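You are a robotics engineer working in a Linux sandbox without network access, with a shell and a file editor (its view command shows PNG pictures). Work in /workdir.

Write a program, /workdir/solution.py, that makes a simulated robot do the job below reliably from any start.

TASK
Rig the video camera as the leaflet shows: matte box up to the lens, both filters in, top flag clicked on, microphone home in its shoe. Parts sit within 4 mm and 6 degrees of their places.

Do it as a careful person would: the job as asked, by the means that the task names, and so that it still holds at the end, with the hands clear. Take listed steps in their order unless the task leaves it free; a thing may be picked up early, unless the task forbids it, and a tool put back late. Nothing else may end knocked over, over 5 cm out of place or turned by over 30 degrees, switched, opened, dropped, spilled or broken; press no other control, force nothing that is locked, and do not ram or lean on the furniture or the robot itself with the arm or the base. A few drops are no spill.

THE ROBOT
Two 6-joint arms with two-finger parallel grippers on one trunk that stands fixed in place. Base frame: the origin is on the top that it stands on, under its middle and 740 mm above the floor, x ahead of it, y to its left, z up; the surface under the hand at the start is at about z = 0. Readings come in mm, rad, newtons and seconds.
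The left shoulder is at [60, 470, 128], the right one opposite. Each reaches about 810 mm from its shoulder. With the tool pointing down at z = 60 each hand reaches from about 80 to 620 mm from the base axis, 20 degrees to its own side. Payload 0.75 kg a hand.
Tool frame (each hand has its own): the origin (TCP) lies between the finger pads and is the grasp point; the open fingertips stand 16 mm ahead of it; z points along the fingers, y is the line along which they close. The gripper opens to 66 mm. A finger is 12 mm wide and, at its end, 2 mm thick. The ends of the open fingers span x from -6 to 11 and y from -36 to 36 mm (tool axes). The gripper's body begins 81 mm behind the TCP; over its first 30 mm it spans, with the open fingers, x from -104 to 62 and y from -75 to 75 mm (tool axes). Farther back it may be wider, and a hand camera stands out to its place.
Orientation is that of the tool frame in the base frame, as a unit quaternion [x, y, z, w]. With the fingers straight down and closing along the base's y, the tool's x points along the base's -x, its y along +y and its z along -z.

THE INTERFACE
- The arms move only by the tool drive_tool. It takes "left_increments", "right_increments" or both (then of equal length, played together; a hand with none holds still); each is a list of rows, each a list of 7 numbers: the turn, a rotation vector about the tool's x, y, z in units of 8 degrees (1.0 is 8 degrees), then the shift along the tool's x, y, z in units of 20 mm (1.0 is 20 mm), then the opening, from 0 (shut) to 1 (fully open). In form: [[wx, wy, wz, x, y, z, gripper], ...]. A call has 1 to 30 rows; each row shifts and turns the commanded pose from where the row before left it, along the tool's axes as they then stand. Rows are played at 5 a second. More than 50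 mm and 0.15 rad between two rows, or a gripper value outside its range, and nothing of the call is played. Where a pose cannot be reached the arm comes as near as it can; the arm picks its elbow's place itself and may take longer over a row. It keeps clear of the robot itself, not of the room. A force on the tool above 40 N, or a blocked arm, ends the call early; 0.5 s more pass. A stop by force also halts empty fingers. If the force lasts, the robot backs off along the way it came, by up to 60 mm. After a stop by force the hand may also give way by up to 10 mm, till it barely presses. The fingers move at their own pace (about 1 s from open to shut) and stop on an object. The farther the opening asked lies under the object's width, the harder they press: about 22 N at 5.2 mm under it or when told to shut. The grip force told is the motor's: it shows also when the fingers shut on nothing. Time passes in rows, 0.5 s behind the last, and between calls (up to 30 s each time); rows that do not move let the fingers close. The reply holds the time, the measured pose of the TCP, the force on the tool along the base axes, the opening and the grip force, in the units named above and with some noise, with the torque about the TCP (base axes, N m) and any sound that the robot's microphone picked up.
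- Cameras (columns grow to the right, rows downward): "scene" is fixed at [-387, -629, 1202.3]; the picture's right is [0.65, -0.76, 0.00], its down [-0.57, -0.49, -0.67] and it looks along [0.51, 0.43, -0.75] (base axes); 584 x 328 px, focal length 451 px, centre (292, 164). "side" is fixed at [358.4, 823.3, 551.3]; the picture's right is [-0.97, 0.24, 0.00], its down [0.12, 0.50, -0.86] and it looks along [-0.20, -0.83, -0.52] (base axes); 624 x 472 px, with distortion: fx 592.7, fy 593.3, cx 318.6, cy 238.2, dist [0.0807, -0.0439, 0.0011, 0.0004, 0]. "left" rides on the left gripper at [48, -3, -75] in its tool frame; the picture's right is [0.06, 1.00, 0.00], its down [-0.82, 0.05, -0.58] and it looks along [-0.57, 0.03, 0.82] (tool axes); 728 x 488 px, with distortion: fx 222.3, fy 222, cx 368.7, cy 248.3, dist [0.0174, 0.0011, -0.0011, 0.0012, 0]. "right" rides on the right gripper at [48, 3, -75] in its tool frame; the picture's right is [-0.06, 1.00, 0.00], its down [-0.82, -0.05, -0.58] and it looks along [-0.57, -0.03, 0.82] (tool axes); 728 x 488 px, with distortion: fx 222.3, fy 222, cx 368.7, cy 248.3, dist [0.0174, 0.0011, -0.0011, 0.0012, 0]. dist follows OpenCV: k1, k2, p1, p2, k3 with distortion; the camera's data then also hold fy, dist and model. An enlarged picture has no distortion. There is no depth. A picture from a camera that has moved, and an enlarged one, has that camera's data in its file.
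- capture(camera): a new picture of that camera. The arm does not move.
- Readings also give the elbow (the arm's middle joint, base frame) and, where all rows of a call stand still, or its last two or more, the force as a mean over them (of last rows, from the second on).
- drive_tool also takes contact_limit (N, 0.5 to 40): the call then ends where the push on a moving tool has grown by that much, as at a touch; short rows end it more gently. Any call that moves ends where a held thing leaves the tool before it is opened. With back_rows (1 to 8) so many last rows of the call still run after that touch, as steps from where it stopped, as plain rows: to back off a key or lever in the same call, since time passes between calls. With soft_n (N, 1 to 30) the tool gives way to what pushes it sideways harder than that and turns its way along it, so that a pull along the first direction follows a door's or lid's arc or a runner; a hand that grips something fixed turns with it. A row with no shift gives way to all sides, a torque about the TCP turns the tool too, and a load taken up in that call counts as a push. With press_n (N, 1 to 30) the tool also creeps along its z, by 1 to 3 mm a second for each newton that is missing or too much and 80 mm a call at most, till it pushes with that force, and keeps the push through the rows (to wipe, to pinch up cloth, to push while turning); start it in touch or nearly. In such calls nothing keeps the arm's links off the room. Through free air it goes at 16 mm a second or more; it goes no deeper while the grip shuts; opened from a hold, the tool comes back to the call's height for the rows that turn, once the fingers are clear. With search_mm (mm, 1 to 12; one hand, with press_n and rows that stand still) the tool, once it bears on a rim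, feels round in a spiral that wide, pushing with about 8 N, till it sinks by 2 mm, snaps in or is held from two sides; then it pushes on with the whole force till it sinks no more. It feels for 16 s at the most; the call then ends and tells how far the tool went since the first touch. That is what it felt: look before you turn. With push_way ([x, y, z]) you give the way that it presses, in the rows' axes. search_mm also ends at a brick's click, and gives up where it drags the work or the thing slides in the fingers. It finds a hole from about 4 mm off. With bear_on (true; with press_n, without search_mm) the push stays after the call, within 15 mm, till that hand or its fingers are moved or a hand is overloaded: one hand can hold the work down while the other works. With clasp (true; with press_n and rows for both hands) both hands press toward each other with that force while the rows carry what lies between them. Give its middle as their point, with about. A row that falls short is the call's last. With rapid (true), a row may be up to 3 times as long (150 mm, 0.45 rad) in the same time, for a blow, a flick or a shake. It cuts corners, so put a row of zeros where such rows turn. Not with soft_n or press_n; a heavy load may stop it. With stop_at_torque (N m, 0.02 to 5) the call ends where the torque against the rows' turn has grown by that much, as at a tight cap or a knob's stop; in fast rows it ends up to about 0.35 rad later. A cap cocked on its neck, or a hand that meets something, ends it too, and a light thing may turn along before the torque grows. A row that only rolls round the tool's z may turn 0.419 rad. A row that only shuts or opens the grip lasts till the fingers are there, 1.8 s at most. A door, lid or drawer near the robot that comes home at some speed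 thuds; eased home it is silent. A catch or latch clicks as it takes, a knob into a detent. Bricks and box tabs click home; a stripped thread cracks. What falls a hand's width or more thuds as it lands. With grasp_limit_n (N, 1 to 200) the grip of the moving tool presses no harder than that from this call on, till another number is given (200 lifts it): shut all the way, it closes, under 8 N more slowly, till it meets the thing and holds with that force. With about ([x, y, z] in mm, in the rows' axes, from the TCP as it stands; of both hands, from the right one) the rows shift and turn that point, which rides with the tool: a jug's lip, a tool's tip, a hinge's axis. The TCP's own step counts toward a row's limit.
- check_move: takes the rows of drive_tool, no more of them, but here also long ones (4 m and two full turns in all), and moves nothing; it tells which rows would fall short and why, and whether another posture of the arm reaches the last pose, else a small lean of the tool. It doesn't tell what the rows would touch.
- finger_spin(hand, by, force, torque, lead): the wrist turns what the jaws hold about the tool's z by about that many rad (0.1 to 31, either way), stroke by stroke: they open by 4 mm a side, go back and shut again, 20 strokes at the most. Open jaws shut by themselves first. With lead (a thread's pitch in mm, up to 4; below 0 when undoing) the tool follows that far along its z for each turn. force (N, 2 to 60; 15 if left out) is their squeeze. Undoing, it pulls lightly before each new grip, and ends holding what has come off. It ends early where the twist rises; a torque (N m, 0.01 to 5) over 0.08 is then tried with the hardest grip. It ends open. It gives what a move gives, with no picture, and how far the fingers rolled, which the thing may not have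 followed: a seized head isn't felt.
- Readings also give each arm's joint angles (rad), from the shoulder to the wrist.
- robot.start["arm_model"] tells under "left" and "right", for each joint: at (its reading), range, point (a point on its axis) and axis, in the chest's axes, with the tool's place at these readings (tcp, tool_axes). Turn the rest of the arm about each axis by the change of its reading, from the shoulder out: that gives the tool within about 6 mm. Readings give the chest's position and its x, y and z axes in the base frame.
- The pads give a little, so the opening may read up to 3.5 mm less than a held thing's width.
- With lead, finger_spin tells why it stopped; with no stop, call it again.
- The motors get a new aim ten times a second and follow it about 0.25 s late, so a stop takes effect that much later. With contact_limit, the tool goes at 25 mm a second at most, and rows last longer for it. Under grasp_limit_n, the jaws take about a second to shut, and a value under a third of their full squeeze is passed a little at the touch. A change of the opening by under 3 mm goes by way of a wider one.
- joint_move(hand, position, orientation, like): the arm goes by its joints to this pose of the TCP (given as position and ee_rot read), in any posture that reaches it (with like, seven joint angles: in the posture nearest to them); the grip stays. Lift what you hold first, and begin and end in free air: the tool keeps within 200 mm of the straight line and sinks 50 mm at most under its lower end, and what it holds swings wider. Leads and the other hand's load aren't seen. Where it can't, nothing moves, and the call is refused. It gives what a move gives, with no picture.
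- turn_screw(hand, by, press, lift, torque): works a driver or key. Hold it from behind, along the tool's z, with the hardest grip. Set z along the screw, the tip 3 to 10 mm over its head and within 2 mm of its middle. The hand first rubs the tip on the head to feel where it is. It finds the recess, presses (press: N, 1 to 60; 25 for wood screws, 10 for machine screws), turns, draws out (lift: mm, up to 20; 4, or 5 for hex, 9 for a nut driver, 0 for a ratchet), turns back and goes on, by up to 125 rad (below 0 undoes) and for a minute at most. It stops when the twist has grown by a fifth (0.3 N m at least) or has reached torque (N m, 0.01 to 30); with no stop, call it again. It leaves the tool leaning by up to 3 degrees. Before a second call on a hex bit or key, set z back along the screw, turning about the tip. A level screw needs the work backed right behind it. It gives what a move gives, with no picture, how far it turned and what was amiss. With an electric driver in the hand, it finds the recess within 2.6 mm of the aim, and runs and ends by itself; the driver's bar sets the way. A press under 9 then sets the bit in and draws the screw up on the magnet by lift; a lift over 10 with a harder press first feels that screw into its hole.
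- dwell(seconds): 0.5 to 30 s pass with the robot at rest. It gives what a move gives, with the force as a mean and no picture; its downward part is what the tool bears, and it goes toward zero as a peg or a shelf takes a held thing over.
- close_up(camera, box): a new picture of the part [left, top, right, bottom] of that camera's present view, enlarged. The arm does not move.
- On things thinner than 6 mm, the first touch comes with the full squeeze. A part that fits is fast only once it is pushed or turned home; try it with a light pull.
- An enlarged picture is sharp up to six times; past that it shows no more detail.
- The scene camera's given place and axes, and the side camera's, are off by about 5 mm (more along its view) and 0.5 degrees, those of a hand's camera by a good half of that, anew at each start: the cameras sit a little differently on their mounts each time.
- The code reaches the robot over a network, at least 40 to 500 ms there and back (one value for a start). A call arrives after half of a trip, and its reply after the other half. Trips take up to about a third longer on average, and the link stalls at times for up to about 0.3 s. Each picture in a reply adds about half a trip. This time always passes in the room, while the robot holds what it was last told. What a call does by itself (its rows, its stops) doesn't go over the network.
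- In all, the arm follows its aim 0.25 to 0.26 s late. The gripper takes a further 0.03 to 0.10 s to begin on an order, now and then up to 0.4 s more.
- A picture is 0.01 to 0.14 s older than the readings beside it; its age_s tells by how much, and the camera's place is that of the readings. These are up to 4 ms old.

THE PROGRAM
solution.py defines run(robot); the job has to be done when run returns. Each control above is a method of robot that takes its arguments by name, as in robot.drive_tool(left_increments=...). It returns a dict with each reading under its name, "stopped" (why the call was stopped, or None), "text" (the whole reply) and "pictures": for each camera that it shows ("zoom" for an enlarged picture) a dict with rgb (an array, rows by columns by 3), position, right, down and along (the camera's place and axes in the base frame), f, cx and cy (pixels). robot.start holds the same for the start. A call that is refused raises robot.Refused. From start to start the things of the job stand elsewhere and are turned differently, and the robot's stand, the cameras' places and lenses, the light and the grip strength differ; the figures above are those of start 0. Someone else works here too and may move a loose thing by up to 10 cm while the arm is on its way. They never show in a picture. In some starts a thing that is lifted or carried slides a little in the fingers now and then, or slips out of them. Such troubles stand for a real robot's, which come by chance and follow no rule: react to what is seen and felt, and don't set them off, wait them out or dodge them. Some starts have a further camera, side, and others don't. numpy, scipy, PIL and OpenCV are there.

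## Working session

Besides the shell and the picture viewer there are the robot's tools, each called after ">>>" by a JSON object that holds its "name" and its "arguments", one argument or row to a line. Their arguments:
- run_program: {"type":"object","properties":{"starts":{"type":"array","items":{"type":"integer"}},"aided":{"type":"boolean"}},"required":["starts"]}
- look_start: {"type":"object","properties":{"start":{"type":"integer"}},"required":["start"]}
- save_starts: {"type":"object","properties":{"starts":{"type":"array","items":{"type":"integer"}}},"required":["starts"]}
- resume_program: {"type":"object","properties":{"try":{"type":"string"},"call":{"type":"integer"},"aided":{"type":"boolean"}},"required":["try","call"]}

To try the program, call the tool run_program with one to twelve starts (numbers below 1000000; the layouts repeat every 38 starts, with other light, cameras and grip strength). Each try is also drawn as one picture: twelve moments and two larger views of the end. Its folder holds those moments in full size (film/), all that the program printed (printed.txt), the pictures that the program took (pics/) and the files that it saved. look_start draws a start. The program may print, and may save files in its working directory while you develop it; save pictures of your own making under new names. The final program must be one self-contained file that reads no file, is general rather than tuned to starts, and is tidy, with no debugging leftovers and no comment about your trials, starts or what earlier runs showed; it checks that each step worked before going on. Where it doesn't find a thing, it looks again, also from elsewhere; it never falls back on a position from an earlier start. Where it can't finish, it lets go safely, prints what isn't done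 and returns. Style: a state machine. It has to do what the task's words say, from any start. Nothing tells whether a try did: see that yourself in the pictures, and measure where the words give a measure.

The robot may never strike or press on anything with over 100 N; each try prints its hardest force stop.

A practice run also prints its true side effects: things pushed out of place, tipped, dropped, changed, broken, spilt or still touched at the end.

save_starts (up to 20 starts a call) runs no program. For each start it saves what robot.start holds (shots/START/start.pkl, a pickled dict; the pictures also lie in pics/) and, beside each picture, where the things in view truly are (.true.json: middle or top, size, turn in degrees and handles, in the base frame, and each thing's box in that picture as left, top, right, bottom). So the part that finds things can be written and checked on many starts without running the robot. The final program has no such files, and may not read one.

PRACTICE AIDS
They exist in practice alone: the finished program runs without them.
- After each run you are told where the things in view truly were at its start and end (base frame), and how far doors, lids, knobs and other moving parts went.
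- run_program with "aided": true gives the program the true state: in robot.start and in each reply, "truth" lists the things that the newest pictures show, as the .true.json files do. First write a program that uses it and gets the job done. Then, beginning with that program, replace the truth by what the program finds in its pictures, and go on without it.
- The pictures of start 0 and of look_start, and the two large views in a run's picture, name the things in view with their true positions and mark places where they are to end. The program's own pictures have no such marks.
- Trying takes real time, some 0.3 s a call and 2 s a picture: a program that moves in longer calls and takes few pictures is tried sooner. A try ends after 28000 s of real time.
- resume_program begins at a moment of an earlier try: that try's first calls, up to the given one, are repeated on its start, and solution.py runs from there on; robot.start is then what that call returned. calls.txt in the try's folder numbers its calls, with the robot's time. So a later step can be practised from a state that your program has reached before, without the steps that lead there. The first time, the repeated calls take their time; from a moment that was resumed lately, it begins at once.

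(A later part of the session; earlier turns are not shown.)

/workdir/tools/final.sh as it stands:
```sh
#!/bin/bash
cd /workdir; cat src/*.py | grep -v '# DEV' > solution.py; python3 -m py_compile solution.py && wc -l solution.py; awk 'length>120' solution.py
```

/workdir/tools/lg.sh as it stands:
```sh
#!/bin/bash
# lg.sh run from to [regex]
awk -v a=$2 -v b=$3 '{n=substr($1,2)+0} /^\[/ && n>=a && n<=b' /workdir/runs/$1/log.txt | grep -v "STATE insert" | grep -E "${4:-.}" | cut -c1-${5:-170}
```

>>> {"name": "run_program", "arguments": {
  "starts": [221,223,214,216,218,220]
}}

```text
start 221: the program ran to its end; ended at 474 s after 183 calls; force stops 1, the hardest at 40 N; side effects: none; picture: runs/053_start221/film.png
truly, at the start (base frame, mm): matte box middle [320.0, -158.0, 75.0], turned 173.0 degrees; red filter middle [494.0, 243.0, 61.0], turned -81.0 degrees; blue filter middle [486.0, 291.0, 61.0], turned -81.0 degrees; orange microphone middle [246.0, 381.0, 22.0], turned -89.0 degrees; top flag middle [122.0, -325.0, 8.0], turned -155.0 degrees; video camera middle [318.0, 70.0, 88.0], turned -90.0 degrees; filter stand middle [490.0, 267.0, 15.0], turned -81.0 degrees; leaflet middle [545.0, -55.0, 133.0], turned -79.0 degrees
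truly, at the end (base frame, mm): matte box middle [320.0, -158.0, 75.0], turned 173.0 degrees; red filter middle [494.0, 243.0, 61.0], turned -81.0 degrees; blue filter middle [486.0, 291.0, 61.0], turned -81.0 degrees; orange microphone middle [318.0, 133.0, 190.0], turned -90.0 degrees; top flag middle [122.0, -325.0, 8.0], turned -155.0 degrees; video camera middle [318.0, 70.0, 88.0], turned -90.0 degrees; leaflet middle [545.0, -55.0, 133.0], turned -79.0 degrees; filter stand middle [490.0, 267.0, 15.0], turned -81.0 degrees
inject roll -40
set_down: stopped in row 21 (left hand): the force on the tool passed its limit at 40 N (the readings are from after the stop); the commanded pose is now the measured one
  [128] -Y8(256,208,13) ? l23 lean19 >fit
The video camera is rigged.
mic b0 143.2 -14.5 -3.0 2.6 6.7 16.4 29.9 30.0 29.9

start 223: the program ran to its end; ended at 185 s after 112 calls; force stops 0; side effects: none; picture: runs/053_start223/film.png
truly, at the start (base frame, mm): matte box middle [145.0, -162.0, 75.0], turned -142.0 degrees; red filter middle [500.0, 295.0, 61.0], turned -105.0 degrees; blue filter middle [512.0, 342.0, 61.0], turned -105.0 degrees; orange microphone middle [305.0, 261.0, 22.0], turned -157.0 degrees; top flag middle [136.0, -325.0, 8.0], turned 112.0 degrees; video camera middle [318.0, 70.0, 88.0], turned -90.0 degrees; leaflet middle [523.0, 2.0, 133.0], turned -89.0 degrees; filter stand middle [506.0, 318.0, 15.0], turned -105.0 degrees
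truly, at the end (base frame, mm): matte box middle [145.0, -162.0, 75.0], turned -142.0 degrees; red filter middle [500.0, 295.0, 61.0], turned -105.0 degrees; blue filter middle [512.0, 342.0, 61.0], turned -105.0 degrees; orange microphone middle [318.0, 133.0, 190.0], turned -90.0 degrees; top flag middle [136.0, -325.0, 8.0], turned 112.0 degrees; video camera middle [318.0, 70.0, 88.0], turned -90.0 degrees; leaflet middle [523.0, 2.0, 133.0], turned -89.0 degrees; filter stand middle [506.0, 318.0, 15.0], turned -105.0 degrees
inject roll -40
observe: the microphone has rolled in the fingers
The video camera is rigged.
mic b0 145.4 -16.7 -4.1 2.6 6.1 16.3 30.5 30.4 30.1

start 214: the program ran to its end; ended at 204 s after 129 calls; force stops 0; side effects: none; picture: runs/053_start214/film.png
truly, at the start (base frame, mm): matte box middle [371.0, -160.0, 75.0], turned 62.0 degrees; red filter middle [515.0, 289.0, 61.0], turned -105.0 degrees; blue filter middle [527.0, 336.0, 61.0], turned -105.0 degrees; orange microphone middle [473.0, 166.0, 22.0], turned 35.0 degrees; top flag middle [135.0, -320.0, 8.0], turned -179.0 degrees; video camera middle [318.0, 70.0, 88.0], turned -90.0 degrees; leaflet middle [587.0, -121.0, 133.0], turned -94.0 degrees; filter stand middle [521.0, 312.0, 15.0], turned -105.0 degrees
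truly, at the end (base frame, mm): matte box middle [371.0, -160.0, 75.0], turned 62.0 degrees; red filter middle [515.0, 289.0, 61.0], turned -105.0 degrees; blue filter middle [527.0, 336.0, 61.0], turned -105.0 degrees; orange microphone middle [318.0, 133.0, 190.0], turned -91.0 degrees; top flag middle [135.0, -320.0, 8.0], turned -179.0 degrees; video camera middle [318.0, 70.0, 88.0], turned -90.0 degrees; filter stand middle [521.0, 312.0, 15.0], turned -105.0 degrees; leaflet middle [587.0, -121.0, 133.0], turned -94.0 degrees
inject roll 60
observe: the microphone has rolled in the fingers
The video camera is rigged.
mic b1 145.6 -15.3 -3.5 -0.0 -3.5 3.9 8.5 21.0 30.0 30.3 29.9

start 216: the program ran to its end; ended at 216 s after 109 calls; force stops 0; side effects: none; picture: runs/053_start216/film.png
truly, at the start (base frame, mm): matte box middle [419.0, -146.0, 75.0], turned -97.0 degrees; red filter middle [279.0, 321.0, 61.0], turned -81.0 degrees; blue filter middle [272.0, 368.0, 61.0], turned -81.0 degrees; orange microphone middle [534.0, 412.0, 22.0], turned -166.0 degrees; top flag middle [202.0, -364.0, 8.0], turned -92.0 degrees; video camera middle [318.0, 70.0, 88.0], turned -90.0 degrees; filter stand middle [276.0, 344.0, 15.0], turned -81.0 degrees
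truly, at the end (base frame, mm): matte box middle [419.0, -146.0, 75.0], turned -97.0 degrees; red filter middle [279.0, 321.0, 61.0], turned -81.0 degrees; blue filter middle [272.0, 368.0, 61.0], turned -81.0 degrees; orange microphone middle [318.0, 133.0, 190.0], turned -90.0 degrees; top flag middle [202.0, -364.0, 8.0], turned -92.0 degrees; video camera middle [318.0, 70.0, 88.0], turned -90.0 degrees; filter stand middle [276.0, 344.0, 15.0], turned -81.0 degrees; leaflet middle [594.0, -67.0, 133.0], turned -94.0 degrees
inject roll 28
observe: the microphone has rolled in the fingers
The video camera is rigged.
mic b0 129.2 -15.5 -3.5 2.6 6.8 17.0 30.2 30.3 30.0

start 218: the program ran to its end; ended at 149 s after 93 calls; force stops 0; side effects: none; picture: runs/053_start218/film.png
truly, at the start (base frame, mm): matte box middle [269.0, -227.0, 75.0], turned 172.0 degrees; red filter middle [365.0, 165.0, 61.0], turned -108.0 degrees; blue filter middle [380.0, 211.0, 61.0], turned -108.0 degrees; orange microphone middle [229.0, 371.0, 22.0], turned 147.0 degrees; top flag middle [218.0, -433.0, 8.0], turned -151.0 degrees; video camera middle [318.0, -30.0, 88.0], turned -90.0 degrees; filter stand middle [373.0, 188.0, 15.0], turned -108.0 degrees; leaflet middle [511.0, -189.0, 133.0], turned -93.0 degrees
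truly, at the end (base frame, mm): matte box middle [269.0, -227.0, 75.0], turned 172.0 degrees; red filter middle [365.0, 165.0, 61.0], turned -108.0 degrees; blue filter middle [380.0, 211.0, 61.0], turned -108.0 degrees; orange microphone middle [318.0, 33.0, 190.0], turned -90.0 degrees; top flag middle [218.0, -433.0, 8.0], turned -151.0 degrees; video camera middle [318.0, -30.0, 88.0], turned -90.0 degrees; filter stand middle [373.0, 188.0, 15.0], turned -108.0 degrees; leaflet middle [511.0, -189.0, 133.0], turned -93.0 degrees
inject roll 0
The video camera is rigged.
mic b0 110.4 -13.8 -1.9 4.7 10.5 24.8 30.1 30.2 30.1

start 220: the program ran to its end; ended at 180 s after 112 calls; force stops 0; side effects: none; picture: runs/053_start220/film.png
truly, at the start (base frame, mm): matte box middle [336.0, -70.0, 75.0], turned -32.0 degrees; red filter middle [392.0, 138.0, 61.0], turned -111.0 degrees; blue filter middle [409.0, 183.0, 61.0], turned -111.0 degrees; orange microphone middle [193.0, 181.0, 22.0], turned 45.0 degrees; top flag middle [263.0, -352.0, 8.0], turned -132.0 degrees; video camera middle [218.0, -30.0, 88.0], turned -90.0 degrees; filter stand middle [400.0, 161.0, 15.0], turned -111.0 degrees; leaflet middle [504.0, -217.0, 133.0], turned -89.0 degrees
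truly, at the end (base frame, mm): matte box middle [336.0, -70.0, 75.0], turned -32.0 degrees; red filter middle [392.0, 138.0, 61.0], turned -111.0 degrees; blue filter middle [409.0, 183.0, 61.0], turned -111.0 degrees; orange microphone middle [218.0, 33.0, 190.0], turned -90.0 degrees; top flag middle [263.0, -352.0, 8.0], turned -132.0 degrees; video camera middle [218.0, -30.0, 88.0], turned -90.0 degrees; filter stand middle [400.0, 161.0, 15.0], turned -111.0 degrees; leaflet middle [504.0, -217.0, 133.0], turned -89.0 degrees
inject roll 60
observe: the microphone has rolled in the fingers
The video camera is rigged.
mic b0 -44.5 -14.9 -4.9 2.8 5.9 16.3 29.4 30.7 30.1
```

```bash
cd /workdir; tools/lg.sh 053_start221 0 135 "PLAN|SETB|STATE (set|lift|grasp|rec)|ROLL" 150 | head -20; cp -r src /tmp/src_053; tools/final.sh; python3 -m pyflakes solution.py 2>&1 | head; grep -n "say(\|judge(\|Dev\.\|open(\|truth" solution.py; grep -n "#" solution.py | cut -c1-150; sed -n 1,30p solution.py; md5sum solution.py
```

```text
[50 77s] PLAN [50] +Z40(238,382,24) ? l23 lean10 >fit
[60 96s] STATE grasp mic
[62 98s] STATE lift mic left gap 21.40 (0.4 -0.2 -0.7 | 0.5 0.2 1.3)
[72 111s] STATE set_down mic left gap 21.40 (-14.5 7.4 -4.5 | 12.8 50.3 -11.0)
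[97 262s] SETBACK stopped in row 21 (left hand): the force on the tool passed its limit at 40 N (the readings are from after the stop); the commanded 
[97 262s] STATE recover mic left gap 0.00 (26.2 0.5 7.4 | 1.7 -85.8 0.4)
[128 363s] PLAN [128] -Y8(256,208,13) ? l23 lean19 >fit
2458 solution.py
python3.13: No module named pyflakes
30:# ---------------------------------------------------------------- geometry
116:# ------------------------------------------------------------------ shapes
288:# ------------------------------------------------------------------ models
289:# Each thing's x points the way the lens does, and its origin lies under its middle.
421:# Where each part belongs: on what, and where in the frame of that.
427:# The table's near right and far left corners, from the rig in its middle; walls meet at the far one.
435:# ---------------------------------------------------------------- pictures
578:# -------------------------------------------------------------------- arms
591:    GIVE = np.array([6.0, 3.4, 3.2, 15.0, 5.0, 20.0]) * 1e-3        # rad per N m
592:    FRICTION = np.array([4.2, 2.0, 6.5, 2.0, 2.5, 3.5]) * 1e-3      # rad
593:    LEVER = np.array([450, 500, 350, 200, 200, 50])                 # mm at the tool per rad, roughly
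594:    WEIGHTS = 7.8, 7.4, 6.9                                         # N: upper arm, forearm and hand
765:# ---------------------------------------------------------------- estimate
1058:# ------------------------------------------------------------------ search
1166:# ------------------------------------------------------------------ vision
1256:# ---------------------------------------------------------------- planning
1364:# ------------------------------------------------------------------- parts
1369:# The tool's pose on a part, the width between the pads, the opening to come with, and whether it serves for fitting.
1412:# Fingers that come from the flag's underside and lean over its plate clear that only at the back of the block.
1697:# ----------------------------------------------------------------- finding
1903:# ----------------------------------------------------------------- fitting
2101:# --------------------------------------------------------------------- job
2187:    # States
"""Rigs the video camera: matte box up to the lens, both filters in, top flag clicked on, microphone in its shoe.

The arms' readings are too rough for these fits, so every thing is measured by matching a model of its edges to
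the pictures, and one filter estimates the things, the cameras and the arms' errors together. One hand fits a part
in short steps while the other hand's camera watches. The state machine is the class Job, at the end:

    survey > choose > plan > approach > grasp > lift > carry > observe > insert > seat > release > check_box > choose
    choose > review > choose > report      when every part is in place
    approach > relocate > choose           when a part has been moved
    approach > drag > choose               when no hand gets round a part
    lift or carry > set_down > choose      when a part needs another grip
    any state > recover                    after a setback; after too many, give_up > retire > report

Lengths are in mm, angles in rad, and poses are 4 by 4 matrices.
"""

import collections
import contextlib
import functools
import itertools
import re

import cv2
import numpy as np
from scipy.sparse.csgraph import dijkstra
from scipy.spatial import ConvexHull
from scipy.spatial.distance import cdist
from scipy.spatial.transform import Rotation

# ---------------------------------------------------------------- geometry
d22ea9e82f36943751b2a5a10fc8c3db  solution.py
```

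>>> {"name": "run_program", "arguments": {
  "starts": [224,225,226,227,228,229,230,231,232,233,234,235]
}}

```text
start 224: the program ran to its end; ended at 783 s after 397 calls; force stops 0; side effects: none; picture: runs/054_start224/film.png
truly, at the start (base frame, mm): matte box middle [324.0, -214.0, 75.0], turned -82.0 degrees; red filter middle [251.0, 299.0, 61.0], turned -120.0 degrees; blue filter middle [275.0, 340.0, 61.0], turned -120.0 degrees; orange microphone middle [411.0, 201.0, 22.0], turned 37.0 degrees; top flag middle [256.0, -371.0, 8.0], turned -130.0 degrees; video camera middle [268.0, 20.0, 88.0], turned -90.0 degrees; filter stand middle [263.0, 320.0, 15.0], turned -120.0 degrees
truly, at the end (base frame, mm): matte box middle [268.0, -67.0, 97.0], turned -90.0 degrees; red filter middle [268.0, -47.0, 136.0], turned -90.0 degrees; blue filter middle [268.0, -60.0, 136.0], turned -90.0 degrees; orange microphone middle [268.0, 83.0, 190.0], turned -90.0 degrees; top flag middle [268.0, -111.0, 172.0], turned -90.0 degrees; filter stand middle [262.0, 319.0, 15.0], turned -120.0 degrees; video camera middle [268.0, 20.0, 88.0], turned -90.0 degrees; leaflet middle [538.0, -138.0, 133.0], turned -93.0 degrees
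The video camera is rigged.

start 225: the program ran to its end; ended at 794 s after 444 calls; force stops 0; side effects: none; picture: runs/054_start225/film.png
truly, at the start (base frame, mm): matte box middle [259.0, -223.0, 75.0], turned 135.0 degrees; red filter middle [455.0, 238.0, 61.0], turned -103.0 degrees; blue filter middle [466.0, 285.0, 61.0], turned -103.0 degrees; orange microphone middle [109.0, 140.0, 22.0], turned 60.0 degrees; top flag middle [113.0, -118.0, 8.0], turned -109.0 degrees; video camera middle [268.0, 20.0, 88.0], turned -90.0 degrees; leaflet middle [502.0, -114.0, 133.0], turned -84.0 degrees; filter stand middle [461.0, 262.0, 15.0], turned -103.0 degrees
truly, at the end (base frame, mm): matte box middle [268.0, -67.0, 97.0], turned -90.0 degrees; red filter middle [268.0, -48.0, 136.0], turned -90.0 degrees; blue filter middle [268.0, -61.0, 136.0], turned -90.0 degrees; orange microphone middle [268.0, 83.0, 190.0], turned -90.0 degrees; top flag middle [268.0, -111.0, 172.0], turned -90.0 degrees; filter stand middle [458.0, 263.0, 15.0], turned -103.0 degrees; video camera middle [268.0, 20.0, 88.0], turned -90.0 degrees; leaflet middle [502.0, -114.0, 133.0], turned -84.0 degrees
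insert: stopped in row 16 (left hand): the held thing left the tool; the commanded pose is now the measured one
The video camera is rigged.

start 226: the program ran to its end; ended at 829 s after 470 calls; force stops 0; side effects: none; picture: runs/054_start226/film.png
truly, at the start (base frame, mm): matte box middle [301.0, -241.0, 75.0], turned -7.0 degrees; red filter middle [343.0, 301.0, 61.0], turned -128.0 degrees; blue filter middle [372.0, 338.0, 61.0], turned -128.0 degrees; orange microphone middle [164.0, 261.0, 22.0], turned -49.0 degrees; top flag middle [203.0, -375.0, 8.0], turned -58.0 degrees; video camera middle [268.0, 20.0, 88.0], turned -90.0 degrees; filter stand middle [357.0, 319.0, 15.0], turned -128.0 degrees; leaflet middle [532.0, -174.0, 133.0], turned -85.0 degrees
truly, at the end (base frame, mm): matte box middle [268.0, -67.0, 97.0], turned -90.0 degrees; red filter middle [269.0, -47.0, 136.0], turned -90.0 degrees; blue filter middle [269.0, -61.0, 136.0], turned -90.0 degrees; orange microphone middle [268.0, 83.0, 190.0], turned -90.0 degrees; top flag middle [268.0, -111.0, 172.0], turned -90.0 degrees; filter stand middle [358.0, 319.0, 15.0], turned -128.0 degrees; video camera middle [268.0, 20.0, 88.0], turned -90.0 degrees; leaflet middle [532.0, -174.0, 133.0], turned -85.0 degrees
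The video camera is rigged.

start 227: the program ran to its end; ended at 734 s after 396 calls; force stops 0; side effects: none; picture: runs/054_start227/film.png
truly, at the start (base frame, mm): matte box middle [110.0, -141.0, 75.0], turned -166.0 degrees; red filter middle [369.0, 354.0, 61.0], turned -119.0 degrees; blue filter middle [393.0, 396.0, 61.0], turned -119.0 degrees; orange microphone middle [166.0, 169.0, 22.0], turned 50.0 degrees; top flag middle [257.0, -354.0, 8.0], turned 67.0 degrees; video camera middle [318.0, 70.0, 88.0], turned -90.0 degrees; filter stand middle [381.0, 375.0, 15.0], turned -119.0 degrees; leaflet middle [504.0, 12.0, 133.0], turned -94.0 degrees
truly, at the end (base frame, mm): matte box middle [318.0, -17.0, 97.0], turned -90.0 degrees; red filter middle [318.0, 2.0, 136.0], turned -90.0 degrees; blue filter middle [318.0, -11.0, 136.0], turned -90.0 degrees; orange microphone middle [318.0, 133.0, 190.0], turned -91.0 degrees; top flag middle [318.0, -61.0, 172.0], turned -90.0 degrees; filter stand middle [381.0, 375.0, 15.0], turned -120.0 degrees; video camera middle [318.0, 70.0, 88.0], turned -90.0 degrees
The video camera is rigged.

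start 228: the program ran to its end; ended at 804 s after 431 calls; force stops 0; side effects: none; picture: runs/054_start228/film.png
truly, at the start (base frame, mm): matte box middle [185.0, -155.0, 75.0], turned 160.0 degrees; red filter middle [310.0, 344.0, 61.0], turned -118.0 degrees; blue filter middle [333.0, 387.0, 61.0], turned -118.0 degrees; orange microphone middle [342.0, 211.0, 22.0], turned 107.0 degrees; top flag middle [386.0, -307.0, 8.0], turned 42.0 degrees; video camera middle [218.0, 70.0, 88.0], turned -90.0 degrees; filter stand middle [322.0, 366.0, 15.0], turned -118.0 degrees; leaflet middle [498.0, 4.0, 133.0], turned -90.0 degrees
truly, at the end (base frame, mm): matte box middle [218.0, -19.0, 97.0], turned -90.0 degrees; red filter middle [218.0, 1.0, 136.0], turned -90.0 degrees; blue filter middle [218.0, -12.0, 136.0], turned -90.0 degrees; orange microphone middle [218.0, 133.0, 190.0], turned -90.0 degrees; top flag middle [218.0, -62.0, 172.0], turned -90.0 degrees; filter stand middle [320.0, 366.0, 15.0], turned -118.0 degrees; video camera middle [218.0, 70.0, 88.0], turned -90.0 degrees
The video camera is rigged.

start 229: the program ran to its end; ended at 810 s after 382 calls; force stops 0; side effects: none; picture: runs/054_start229/film.png
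truly, at the start (base frame, mm): matte box middle [135.0, -220.0, 75.0], turned 80.0 degrees; red filter middle [469.0, 257.0, 61.0], turned -122.0 degrees; blue filter middle [494.0, 297.0, 61.0], turned -122.0 degrees; orange microphone middle [212.0, 292.0, 22.0], turned 174.0 degrees; top flag middle [312.0, -334.0, 8.0], turned 170.0 degrees; video camera middle [318.0, 70.0, 88.0], turned -90.0 degrees; filter stand middle [481.0, 277.0, 15.0], turned -122.0 degrees
truly, at the end (base frame, mm): matte box middle [318.0, -18.0, 97.0], turned -90.0 degrees; red filter middle [318.0, 1.0, 136.0], turned -90.0 degrees; blue filter middle [318.0, -11.0, 136.0], turned -90.0 degrees; orange microphone middle [318.0, 133.0, 190.0], turned -90.0 degrees; top flag middle [318.0, -61.0, 172.0], turned -90.0 degrees; video camera middle [318.0, 70.0, 88.0], turned -90.0 degrees; filter stand middle [480.0, 277.0, 15.0], turned -122.0 degrees
The video camera is rigged.

start 230: the program ran to its end; ended at 913 s after 449 calls; force stops 0; side effects: none; picture: runs/054_start230/film.png
truly, at the start (base frame, mm): matte box middle [232.0, -311.0, 75.0], turned 30.0 degrees; red filter middle [272.0, 165.0, 61.0], turned -92.0 degrees; blue filter middle [274.0, 213.0, 61.0], turned -92.0 degrees; orange microphone middle [49.0, 246.0, 22.0], turned 4.0 degrees; top flag middle [286.0, -511.0, 8.0], turned 142.0 degrees; video camera middle [218.0, -80.0, 88.0], turned -90.0 degrees; leaflet middle [481.0, -229.0, 133.0], turned -89.0 degrees; filter stand middle [273.0, 189.0, 15.0], turned -92.0 degrees
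truly, at the end (base frame, mm): matte box middle [218.0, -168.0, 97.0], turned -90.0 degrees; red filter middle [218.0, -148.0, 136.0], turned -90.0 degrees; blue filter middle [218.0, -161.0, 136.0], turned -90.0 degrees; orange microphone middle [218.0, -17.0, 190.0], turned -90.0 degrees; top flag middle [218.0, -211.0, 172.0], turned -90.0 degrees; leaflet middle [481.0, -229.0, 133.0], turned -89.0 degrees; filter stand middle [273.0, 188.0, 15.0], turned -92.0 degrees; video camera middle [218.0, -80.0, 88.0], turned -90.0 degrees
The video camera is rigged.

start 231: the program ran to its end; ended at 1152 s after 576 calls; force stops 0; side effects: none; picture: runs/054_start231/film.png
truly, at the start (base frame, mm): matte box middle [43.0, -241.0, 75.0], turned 163.0 degrees; red filter middle [343.0, 112.0, 61.0], turned -110.0 degrees; blue filter middle [359.0, 157.0, 61.0], turned -110.0 degrees; orange microphone middle [226.0, 289.0, 22.0], turned -54.0 degrees; top flag middle [161.0, -286.0, 8.0], turned 8.0 degrees; video camera middle [268.0, -80.0, 88.0], turned -90.0 degrees; filter stand middle [351.0, 134.0, 15.0], turned -110.0 degrees; leaflet middle [492.0, -269.0, 133.0], turned -80.0 degrees
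truly, at the end (base frame, mm): matte box middle [268.0, -168.0, 97.0], turned -91.0 degrees; red filter middle [269.0, -148.0, 136.0], turned -91.0 degrees; blue filter middle [268.0, -161.0, 136.0], turned -91.0 degrees; orange microphone middle [268.0, -17.0, 190.0], turned -90.0 degrees; top flag middle [268.0, -211.0, 172.0], turned -90.0 degrees; leaflet middle [492.0, -269.0, 133.0], turned -80.0 degrees; filter stand middle [350.0, 132.0, 15.0], turned -110.0 degrees; video camera middle [268.0, -80.0, 88.0], turned -90.0 degrees
carry: the right arm was stopped on its way (stopped in row 8 (right hand): the held thing left the tool; the commanded pose is now the measured one)
lift: stopped in row 12 (right hand): the held thing left the tool; the commanded pose is now the measured one
carry: the microphone is not held as it should be
lift: stopped in row 6 (left hand): the held thing left the tool; the commanded pose is now the measured one
The video camera is rigged.

start 232: the program ran to its end; ended at 1444 s after 776 calls; force stops 0; side effects: none; picture: runs/054_start232/film.png
truly, at the start (base frame, mm): matte box middle [186.0, -66.0, 75.0], turned 110.0 degrees; red filter middle [443.0, 264.0, 61.0], turned -92.0 degrees; blue filter middle [445.0, 312.0, 61.0], turned -92.0 degrees; orange microphone middle [135.0, 194.0, 22.0], turned -108.0 degrees; top flag middle [348.0, -214.0, 8.0], turned -174.0 degrees; video camera middle [318.0, 70.0, 88.0], turned -90.0 degrees; filter stand middle [444.0, 288.0, 15.0], turned -92.0 degrees; leaflet middle [552.0, -25.0, 133.0], turned -90.0 degrees
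truly, at the end (base frame, mm): matte box middle [318.0, -17.0, 97.0], turned -90.0 degrees; red filter middle [318.0, 2.0, 136.0], turned -90.0 degrees; blue filter middle [318.0, -11.0, 136.0], turned -90.0 degrees; orange microphone middle [318.0, 133.0, 190.0], turned -90.0 degrees; top flag middle [318.0, -61.0, 172.0], turned -90.0 degrees; filter stand middle [442.0, 289.0, 15.0], turned -91.0 degrees; video camera middle [318.0, 70.0, 88.0], turned -90.0 degrees
insert: the microphone does not go in
The video camera is rigged.

start 233: the program ran to its end; ended at 984 s after 520 calls; force stops 0; side effects: none; picture: runs/054_start233/film.png
truly, at the start (base frame, mm): matte box middle [179.0, -85.0, 75.0], turned -160.0 degrees; red filter middle [431.0, 345.0, 61.0], turned -63.0 degrees; blue filter middle [410.0, 388.0, 61.0], turned -63.0 degrees; orange microphone middle [137.0, 178.0, 22.0], turned 105.0 degrees; top flag middle [239.0, -266.0, 8.0], turned -174.0 degrees; video camera middle [318.0, 70.0, 88.0], turned -90.0 degrees; filter stand middle [421.0, 367.0, 15.0], turned -63.0 degrees
truly, at the end (base frame, mm): matte box middle [318.0, -18.0, 97.0], turned -90.0 degrees; red filter middle [319.0, 2.0, 136.0], turned -90.0 degrees; blue filter middle [318.0, -11.0, 136.0], turned -90.0 degrees; orange microphone middle [318.0, 133.0, 190.0], turned -90.0 degrees; top flag middle [318.0, -61.0, 172.0], turned -90.0 degrees; filter stand middle [418.0, 367.0, 15.0], turned -64.0 degrees; video camera middle [318.0, 70.0, 88.0], turned -90.0 degrees
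carry: the left arm was stopped on its way (stopped in row 14 (left hand): the held thing left the tool; the commanded pose is now the measured one)
The video camera is rigged.

start 234: the program ran to its end; ended at 1072 s after 580 calls; force stops 0; side effects: none; picture: runs/054_start234/film.png
truly, at the start (base frame, mm): matte box middle [170.0, -171.0, 75.0], turned -141.0 degrees; red filter middle [356.0, 344.0, 61.0], turned -121.0 degrees; blue filter middle [381.0, 386.0, 61.0], turned -121.0 degrees; orange microphone middle [177.0, 172.0, 22.0], turned -49.0 degrees; top flag middle [297.0, -382.0, 8.0], turned -170.0 degrees; video camera middle [318.0, 70.0, 88.0], turned -90.0 degrees; filter stand middle [368.0, 365.0, 15.0], turned -121.0 degrees; leaflet middle [555.0, 16.0, 133.0], turned -104.0 degrees
truly, at the end (base frame, mm): matte box middle [318.0, -17.0, 97.0], turned -90.0 degrees; red filter middle [318.0, 3.0, 136.0], turned -90.0 degrees; blue filter middle [318.0, -10.0, 136.0], turned -90.0 degrees; orange microphone middle [318.0, 133.0, 190.0], turned -90.0 degrees; top flag middle [318.0, -61.0, 172.0], turned -90.0 degrees; filter stand middle [368.0, 365.0, 15.0], turned -121.0 degrees; video camera middle [318.0, 70.0, 88.0], turned -90.0 degrees
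insert: the matte box is no longer in the hand
The video camera is rigged.

start 235: the program ran to its end; ended at 737 s after 380 calls; force stops 0; side effects: none; picture: runs/054_start235/film.png
truly, at the start (base frame, mm): matte box middle [80.0, -204.0, 75.0], turned 94.0 degrees; red filter middle [485.0, 213.0, 61.0], turned -72.0 degrees; blue filter middle [470.0, 259.0, 61.0], turned -72.0 degrees; orange microphone middle [254.0, 349.0, 22.0], turned 158.0 degrees; top flag middle [270.0, -274.0, 8.0], turned 28.0 degrees; video camera middle [318.0, 70.0, 88.0], turned -90.0 degrees; filter stand middle [478.0, 236.0, 15.0], turned -72.0 degrees
truly, at the end (base frame, mm): matte box middle [318.0, -17.0, 97.0], turned -90.0 degrees; red filter middle [319.0, 2.0, 136.0], turned -90.0 degrees; blue filter middle [318.0, -11.0, 136.0], turned -90.0 degrees; orange microphone middle [318.0, 134.0, 190.0], turned -90.0 degrees; top flag middle [318.0, -61.0, 172.0], turned -90.0 degrees; video camera middle [318.0, 70.0, 88.0], turned -90.0 degrees; filter stand middle [476.0, 236.0, 15.0], turned -73.0 degrees
The video camera is rigged.
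```

View /workdir/runs/054_start231/film.png

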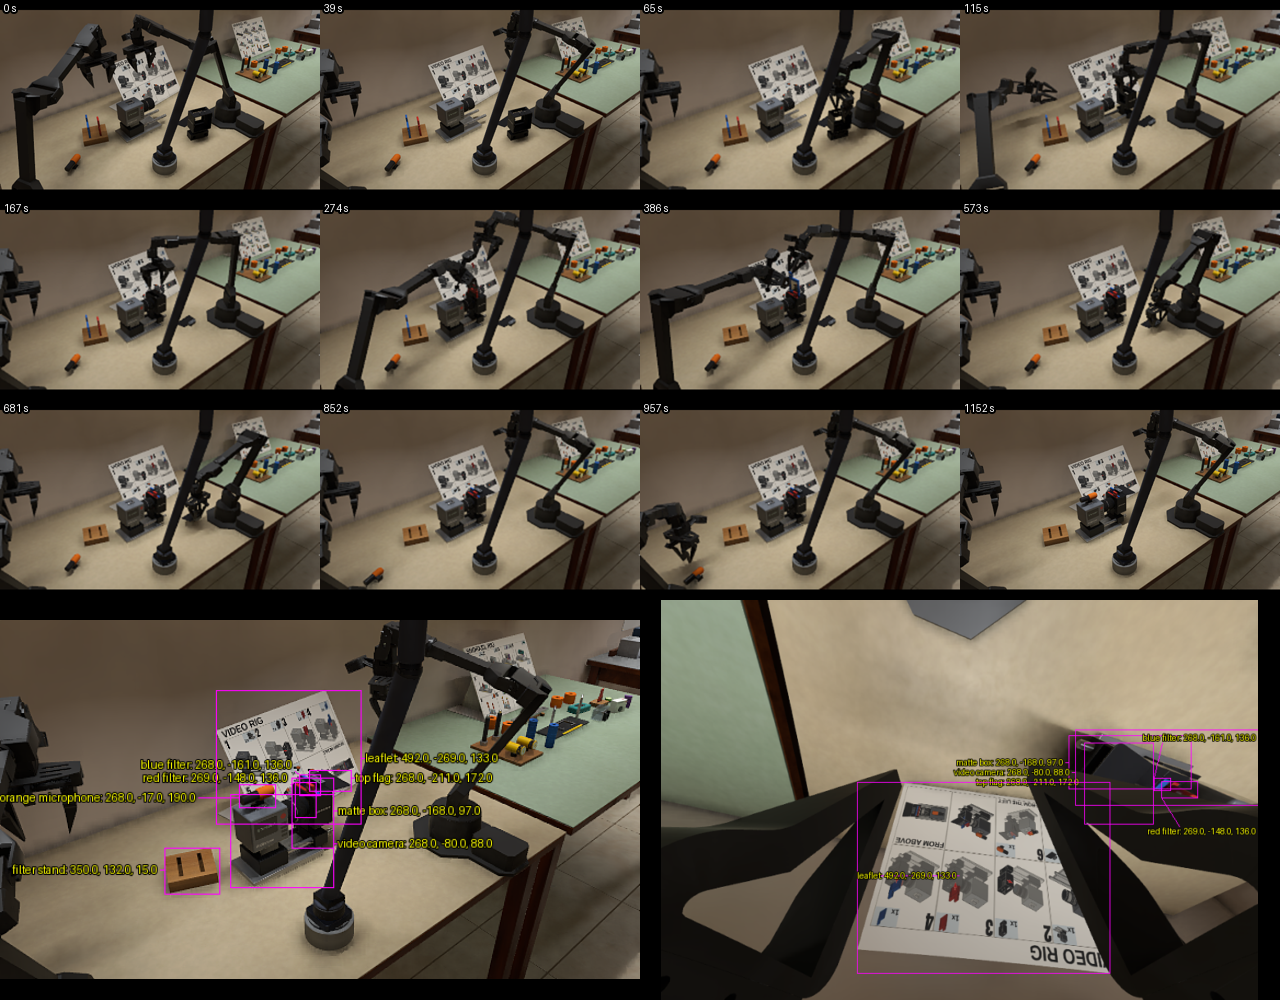

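View /workdir/runs/054_start228/film.png

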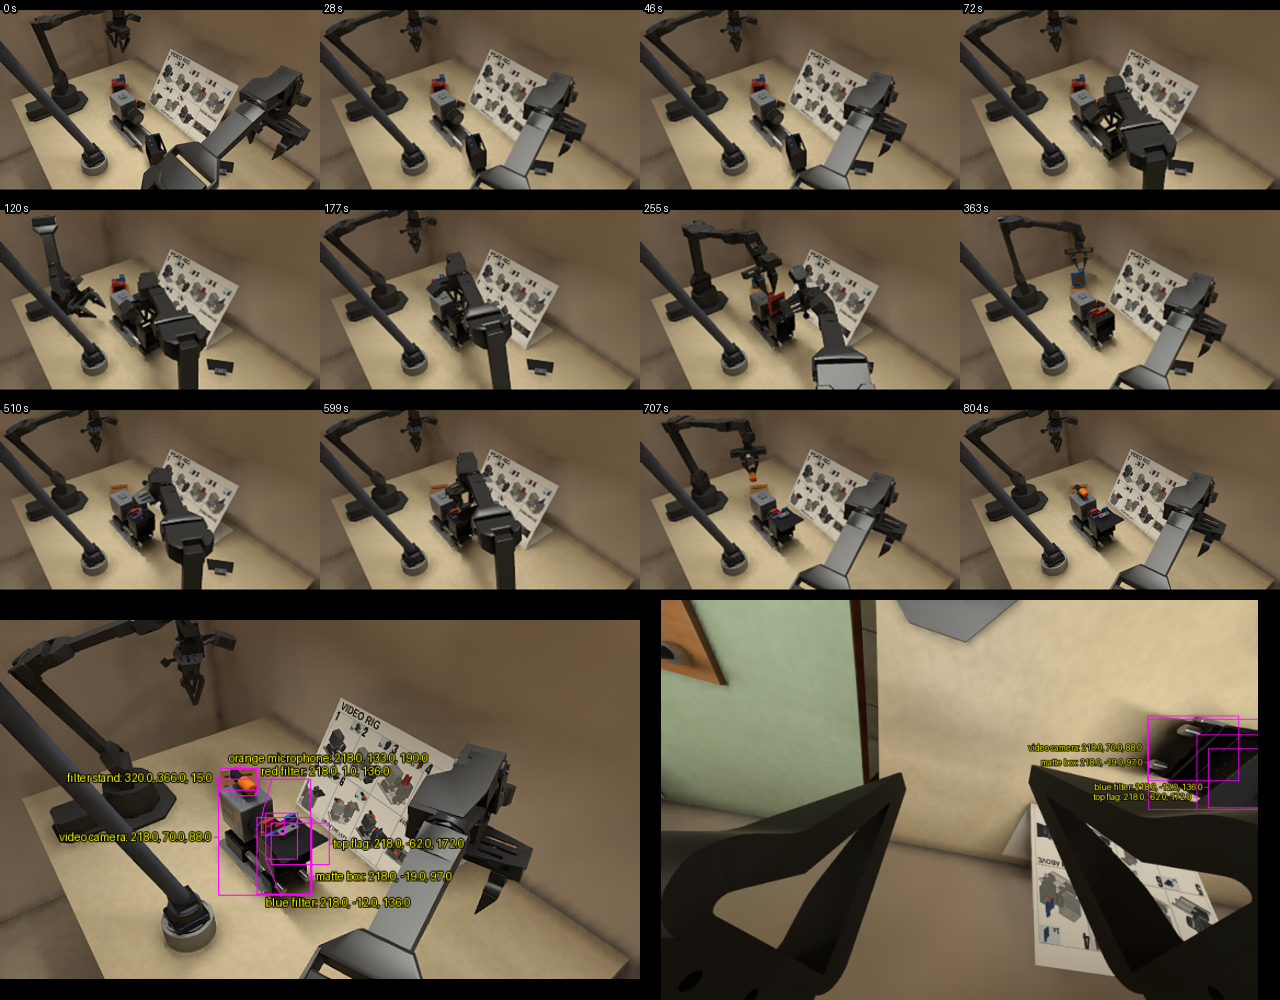

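```bash
cd /workdir; md5sum solution.py; sed -n 1,4p runs/054_start231/calls.txt | cut -c1-200; for d in runs/054_*; do echo $d $(grep -o -i -w "click\|snap\|pop\|thud" $d/calls.txt | tr '\n' ' '); done
```

```text
d22ea9e82f36943751b2a5a10fc8c3db  solution.py
1 1.6 s joint_move
2 5.3 s drive_tool
3 6.1 s joint_move
4 9.7 s drive_tool
runs/054_start224
runs/054_start225
runs/054_start226
runs/054_start227
runs/054_start228
runs/054_start229
runs/054_start230
runs/054_start231
runs/054_start232
runs/054_start233
runs/054_start234
runs/054_start235
```

>>> {"name": "run_program", "arguments": {
  "starts": [238,240,244,246,248,249,252,255,258,259,260,261]
}}

```text
start 238: the program ran to its end; ended at 1228 s after 557 calls; force stops 0; side effects: none; picture: runs/055_start238/film.png
truly, at the start (base frame, mm): matte box middle [227.0, -352.0, 75.0], turned 13.0 degrees; red filter middle [397.0, 148.0, 61.0], turned -54.0 degrees; blue filter middle [369.0, 187.0, 61.0], turned -54.0 degrees; orange microphone middle [270.0, 287.0, 22.0], turned -177.0 degrees; top flag middle [19.0, -290.0, 8.0], turned -147.0 degrees; video camera middle [268.0, -80.0, 88.0], turned -90.0 degrees; filter stand middle [383.0, 167.0, 15.0], turned -54.0 degrees; leaflet middle [530.0, -322.0, 133.0], turned -87.0 degrees
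truly, at the end (base frame, mm): matte box middle [268.0, -168.0, 97.0], turned -90.0 degrees; red filter middle [268.0, -148.0, 136.0], turned -90.0 degrees; blue filter middle [268.0, -161.0, 136.0], turned -90.0 degrees; orange microphone middle [268.0, -17.0, 190.0], turned -90.0 degrees; top flag middle [268.0, -212.0, 172.0], turned -90.0 degrees; leaflet middle [532.0, -322.0, 133.0], turned -87.0 degrees; filter stand middle [383.0, 167.0, 15.0], turned -54.0 degrees; video camera middle [268.0, -80.0, 88.0], turned -90.0 degrees
carry: the right arm was stopped on its way (stopped in row 7 (right hand): the held thing left the tool; the commanded pose is now the measured one)
set_down: the right arm was stopped on its way (stopped in row 11 (right hand): the held thing left the tool; the commanded pose is now the measured one)
set_down: the right arm was stopped on its way (stopped in row 21 (right hand): the held thing left the tool; the commanded pose is now the measured one)
The video camera is rigged.

start 240: the program ran to its end; ended at 969 s after 455 calls; force stops 0; side effects: none; picture: runs/055_start240/film.png
truly, at the start (base frame, mm): matte box middle [66.0, -213.0, 75.0], turned 151.0 degrees; red filter middle [280.0, 183.0, 61.0], turned -75.0 degrees; blue filter middle [267.0, 229.0, 61.0], turned -75.0 degrees; orange microphone middle [123.0, 119.0, 22.0], turned 128.0 degrees; top flag middle [237.0, -319.0, 8.0], turned 100.0 degrees; video camera middle [268.0, -80.0, 88.0], turned -90.0 degrees; filter stand middle [274.0, 206.0, 15.0], turned -75.0 degrees; leaflet middle [536.0, -272.0, 133.0], turned -91.0 degrees
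truly, at the end (base frame, mm): matte box middle [268.0, -167.0, 97.0], turned -90.0 degrees; red filter middle [268.0, -148.0, 136.0], turned -90.0 degrees; blue filter middle [268.0, -160.0, 136.0], turned -90.0 degrees; orange microphone middle [268.0, -16.0, 190.0], turned -90.0 degrees; top flag middle [268.0, -211.0, 172.0], turned -90.0 degrees; filter stand middle [274.0, 206.0, 15.0], turned -75.0 degrees; leaflet middle [536.0, -272.0, 133.0], turned -91.0 degrees; video camera middle [268.0, -80.0, 88.0], turned -90.0 degrees
The video camera is rigged.

start 244: the program ran to its end; ended at 1211 s after 627 calls; force stops 0; side effects: none; picture: runs/055_start244/film.png
truly, at the start (base frame, mm): matte box middle [64.0, -135.0, 75.0], turned 157.0 degrees; red filter middle [268.0, 301.0, 61.0], turned -67.0 degrees; blue filter middle [249.0, 346.0, 61.0], turned -67.0 degrees; orange microphone middle [133.0, 335.0, 22.0], turned -80.0 degrees; top flag middle [164.0, -140.0, 8.0], turned -1.0 degrees; filter stand middle [258.0, 324.0, 15.0], turned -67.0 degrees; video camera middle [118.0, 70.0, 88.0], turned -90.0 degrees; leaflet middle [371.0, -9.0, 133.0], turned -90.0 degrees
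truly, at the end (base frame, mm): matte box middle [118.0, -18.0, 97.0], turned -90.0 degrees; red filter middle [119.0, 2.0, 136.0], turned -90.0 degrees; blue filter middle [119.0, -11.0, 136.0], turned -90.0 degrees; orange microphone middle [119.0, 133.0, 190.0], turned -90.0 degrees; top flag middle [118.0, -61.0, 172.0], turned -90.0 degrees; filter stand middle [258.0, 324.0, 15.0], turned -68.0 degrees; video camera middle [118.0, 70.0, 88.0], turned -90.0 degrees
carry: the right arm was stopped on its way (stopped in row 10 (right hand): the held thing left the tool; the commanded pose is now the measured one)
The video camera is rigged.

start 246: the program ran to its end; ended at 833 s after 432 calls; force stops 0; side effects: none; picture: runs/055_start246/film.png
truly, at the start (base frame, mm): matte box middle [7.0, -261.0, 75.0], turned 32.0 degrees; red filter middle [251.0, 112.0, 61.0], turned -127.0 degrees; blue filter middle [280.0, 150.0, 61.0], turned -127.0 degrees; orange microphone middle [132.0, 251.0, 22.0], turned -120.0 degrees; top flag middle [165.0, -271.0, 8.0], turned -80.0 degrees; leaflet middle [381.0, -209.0, 133.0], turned -89.0 degrees; video camera middle [118.0, -30.0, 88.0], turned -90.0 degrees; filter stand middle [265.0, 131.0, 15.0], turned -127.0 degrees
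truly, at the end (base frame, mm): matte box middle [118.0, -117.0, 97.0], turned -90.0 degrees; red filter middle [118.0, -97.0, 136.0], turned -90.0 degrees; blue filter middle [118.0, -110.0, 136.0], turned -90.0 degrees; orange microphone middle [118.0, 33.0, 190.0], turned -90.0 degrees; top flag middle [118.0, -161.0, 172.0], turned -90.0 degrees; leaflet middle [381.0, -209.0, 133.0], turned -89.0 degrees; filter stand middle [263.0, 131.0, 15.0], turned -128.0 degrees
The video camera is rigged.

start 248: the program ran to its end; ended at 882 s after 414 calls; force stops 0; side effects: none; picture: runs/055_start248/film.png
truly, at the start (base frame, mm): matte box middle [246.0, -329.0, 75.0], turned 95.0 degrees; red filter middle [306.0, 177.0, 61.0], turned -112.0 degrees; blue filter middle [324.0, 221.0, 61.0], turned -112.0 degrees; orange microphone middle [446.0, -6.0, 22.0], turned -69.0 degrees; top flag middle [312.0, -517.0, 8.0], turned 64.0 degrees; video camera middle [268.0, -80.0, 88.0], turned -90.0 degrees; leaflet middle [504.0, -341.0, 133.0], turned -86.0 degrees; filter stand middle [315.0, 199.0, 15.0], turned -112.0 degrees
truly, at the end (base frame, mm): matte box middle [268.0, -167.0, 97.0], turned -89.0 degrees; red filter middle [268.0, -148.0, 136.0], turned -89.0 degrees; blue filter middle [268.0, -160.0, 136.0], turned -89.0 degrees; orange microphone middle [268.0, -17.0, 190.0], turned -90.0 degrees; top flag middle [268.0, -211.0, 172.0], turned -90.0 degrees; leaflet middle [504.0, -341.0, 133.0], turned -86.0 degrees; filter stand middle [315.0, 198.0, 15.0], turned -112.0 degrees; video camera middle [268.0, -80.0, 88.0], turned -90.0 degrees
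The video camera is rigged.

start 249: the program ran to its end; ended at 853 s after 495 calls; force stops 0; side effects: none; picture: runs/055_start249/film.png
truly, at the start (base frame, mm): matte box middle [397.0, 55.0, 75.0], turned 165.0 degrees; red filter middle [435.0, 179.0, 61.0], turned -79.0 degrees; blue filter middle [426.0, 226.0, 61.0], turned -79.0 degrees; orange microphone middle [291.0, 408.0, 22.0], turned -176.0 degrees; top flag middle [199.0, -368.0, 8.0], turned 130.0 degrees; video camera middle [268.0, 20.0, 88.0], turned -90.0 degrees; filter stand middle [430.0, 203.0, 15.0], turned -79.0 degrees
truly, at the end (base frame, mm): matte box middle [268.0, -69.0, 97.0], turned -90.0 degrees; red filter middle [268.0, -49.0, 136.0], turned -90.0 degrees; blue filter middle [268.0, -62.0, 136.0], turned -90.0 degrees; orange microphone middle [268.0, 83.0, 190.0], turned -90.0 degrees; top flag middle [268.0, -112.0, 172.0], turned -90.0 degrees; filter stand middle [429.0, 203.0, 15.0], turned -79.0 degrees; video camera middle [268.0, 20.0, 88.0], turned -90.0 degrees
The video camera is rigged.

start 252: the program ran to its end; ended at 739 s after 429 calls; force stops 0; side effects: none; picture: runs/055_start252/film.png
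truly, at the start (base frame, mm): matte box middle [371.0, -160.0, 75.0], turned 62.0 degrees; red filter middle [515.0, 289.0, 61.0], turned -105.0 degrees; blue filter middle [527.0, 336.0, 61.0], turned -105.0 degrees; orange microphone middle [473.0, 166.0, 22.0], turned 35.0 degrees; top flag middle [135.0, -320.0, 8.0], turned -179.0 degrees; video camera middle [318.0, 70.0, 88.0], turned -90.0 degrees; filter stand middle [521.0, 312.0, 15.0], turned -105.0 degrees
truly, at the end (base frame, mm): matte box middle [318.0, -17.0, 97.0], turned -90.0 degrees; red filter middle [318.0, 2.0, 136.0], turned -90.0 degrees; blue filter middle [318.0, -11.0, 136.0], turned -90.0 degrees; orange microphone middle [318.0, 133.0, 190.0], turned -90.0 degrees; top flag middle [318.0, -61.0, 172.0], turned -90.0 degrees; video camera middle [318.0, 70.0, 88.0], turned -90.0 degrees; filter stand middle [519.0, 313.0, 15.0], turned -105.0 degrees
The video camera is rigged.

start 255: the program ran to its end; ended at 791 s after 402 calls; force stops 0; side effects: none; picture: runs/055_start255/film.png
truly, at the start (base frame, mm): matte box middle [306.0, -266.0, 75.0], turned -72.0 degrees; red filter middle [343.0, 164.0, 61.0], turned -68.0 degrees; blue filter middle [325.0, 208.0, 61.0], turned -68.0 degrees; orange microphone middle [464.0, 103.0, 22.0], turned -149.0 degrees; top flag middle [75.0, -255.0, 8.0], turned 177.0 degrees; video camera middle [318.0, -30.0, 88.0], turned -90.0 degrees; filter stand middle [334.0, 186.0, 15.0], turned -68.0 degrees; leaflet middle [600.0, -168.0, 133.0], turned -90.0 degrees
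truly, at the end (base frame, mm): matte box middle [318.0, -118.0, 97.0], turned -89.0 degrees; red filter middle [318.0, -98.0, 136.0], turned -89.0 degrees; blue filter middle [318.0, -111.0, 136.0], turned -89.0 degrees; orange microphone middle [318.0, 33.0, 190.0], turned -90.0 degrees; top flag middle [319.0, -161.0, 172.0], turned -90.0 degrees; filter stand middle [332.0, 186.0, 15.0], turned -68.0 degrees
The video camera is rigged.

start 258: the program ran to its end; ended at 1244 s after 606 calls; force stops 0; side effects: none; picture: runs/055_start258/film.png
truly, at the start (base frame, mm): matte box middle [336.0, -70.0, 75.0], turned -32.0 degrees; red filter middle [392.0, 138.0, 61.0], turned -111.0 degrees; blue filter middle [409.0, 183.0, 61.0], turned -111.0 degrees; orange microphone middle [193.0, 181.0, 22.0], turned 45.0 degrees; top flag middle [263.0, -352.0, 8.0], turned -132.0 degrees; video camera middle [218.0, -30.0, 88.0], turned -90.0 degrees; filter stand middle [400.0, 161.0, 15.0], turned -111.0 degrees; leaflet middle [504.0, -217.0, 133.0], turned -89.0 degrees
truly, at the end (base frame, mm): matte box middle [220.0, -117.0, 97.0], turned -90.0 degrees; red filter middle [219.0, -97.0, 136.0], turned -90.0 degrees; blue filter middle [219.0, -110.0, 136.0], turned -90.0 degrees; orange microphone middle [218.0, 34.0, 190.0], turned -90.0 degrees; top flag middle [220.0, -160.0, 172.0], turned -90.0 degrees; leaflet middle [504.0, -217.0, 133.0], turned -89.0 degrees; filter stand middle [399.0, 158.0, 15.0], turned -111.0 degrees; video camera middle [219.0, -30.0, 88.0], turned -90.0 degrees
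carry: the right arm was stopped on its way (stopped in row 10 (right hand): the held thing left the tool; the commanded pose is now the measured one)
lift: stopped in row 13 (right hand): the held thing left the tool; the commanded pose is now the measured one
The video camera is rigged.

start 259: the program ran to its end; ended at 13293 s after 4148 calls; force stops 0; side effects: none; picture: runs/055_start259/film.png
truly, at the start (base frame, mm): matte box middle [320.0, -158.0, 75.0], turned 173.0 degrees; red filter middle [494.0, 243.0, 61.0], turned -81.0 degrees; blue filter middle [486.0, 291.0, 61.0], turned -81.0 degrees; orange microphone middle [246.0, 381.0, 22.0], turned -89.0 degrees; top flag middle [122.0, -325.0, 8.0], turned -155.0 degrees; video camera middle [318.0, 70.0, 88.0], turned -90.0 degrees; filter stand middle [490.0, 267.0, 15.0], turned -81.0 degrees
truly, at the end (base frame, mm): matte box middle [318.0, -17.0, 97.0], turned -90.0 degrees; red filter middle [319.0, 3.0, 136.0], turned -90.0 degrees; blue filter middle [319.0, -11.0, 136.0], turned -90.0 degrees; orange microphone middle [246.0, 381.0, 22.0], turned -89.0 degrees; top flag middle [107.0, -403.0, 8.0], turned -160.0 degrees; video camera middle [318.0, 70.0, 88.0], turned -90.0 degrees; filter stand middle [491.0, 267.0, 15.0], turned -81.0 degrees
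choose: the top flag or the video camera was not found
choose: the top flag or the video camera was not found
choose: the top flag or the video camera was not found
choose: the top flag or the video camera was not found
choose: the top flag or the video camera was not found
choose: the top flag or the video camera was not found
choose: the top flag or the video camera was not found
choose: the top flag or the video camera was not found
choose: the top flag or the video camera was not found
choose: the top flag or the video camera was not found
choose: the top flag or the video camera was not found
choose: the top flag or the video camera was not found
choose: the top flag or the video camera was not found
Not in place: top flag, microphone

start 260: the program ran to its end; ended at 745 s after 392 calls; force stops 0; side effects: none; picture: runs/055_start260/film.png
truly, at the start (base frame, mm): matte box middle [240.0, -225.0, 75.0], turned 118.0 degrees; red filter middle [440.0, 94.0, 61.0], turned -129.0 degrees; blue filter middle [470.0, 131.0, 61.0], turned -129.0 degrees; orange microphone middle [128.0, 136.0, 22.0], turned -125.0 degrees; top flag middle [321.0, -344.0, 8.0], turned -109.0 degrees; video camera middle [268.0, -30.0, 88.0], turned -90.0 degrees; filter stand middle [455.0, 113.0, 15.0], turned -129.0 degrees; leaflet middle [535.0, -269.0, 133.0], turned -98.0 degrees
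truly, at the end (base frame, mm): matte box middle [268.0, -118.0, 97.0], turned -90.0 degrees; red filter middle [268.0, -98.0, 136.0], turned -90.0 degrees; blue filter middle [268.0, -111.0, 136.0], turned -90.0 degrees; orange microphone middle [268.0, 33.0, 190.0], turned -90.0 degrees; top flag middle [268.0, -161.0, 172.0], turned -90.0 degrees; leaflet middle [535.0, -269.0, 133.0], turned -98.0 degrees; video camera middle [268.0, -30.0, 88.0], turned -90.0 degrees
The video camera is rigged.

start 261: the program ran to its end; ended at 755 s after 416 calls; force stops 0; side effects: none; picture: runs/055_start261/film.png
truly, at the start (base frame, mm): matte box middle [145.0, -162.0, 75.0], turned -142.0 degrees; red filter middle [500.0, 295.0, 61.0], turned -105.0 degrees; blue filter middle [512.0, 342.0, 61.0], turned -105.0 degrees; orange microphone middle [305.0, 261.0, 22.0], turned -157.0 degrees; top flag middle [136.0, -325.0, 8.0], turned 112.0 degrees; video camera middle [318.0, 70.0, 88.0], turned -90.0 degrees; leaflet middle [523.0, 2.0, 133.0], turned -89.0 degrees; filter stand middle [506.0, 318.0, 15.0], turned -105.0 degrees
truly, at the end (base frame, mm): matte box middle [318.0, -17.0, 97.0], turned -90.0 degrees; red filter middle [318.0, 3.0, 136.0], turned -90.0 degrees; blue filter middle [318.0, -11.0, 136.0], turned -90.0 degrees; orange microphone middle [318.0, 134.0, 190.0], turned -90.0 degrees; top flag middle [318.0, -61.0, 172.0], turned -90.0 degrees; video camera middle [318.0, 70.0, 88.0], turned -90.0 degrees; filter stand middle [504.0, 319.0, 15.0], turned -105.0 degrees
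The video camera is rigged.
```

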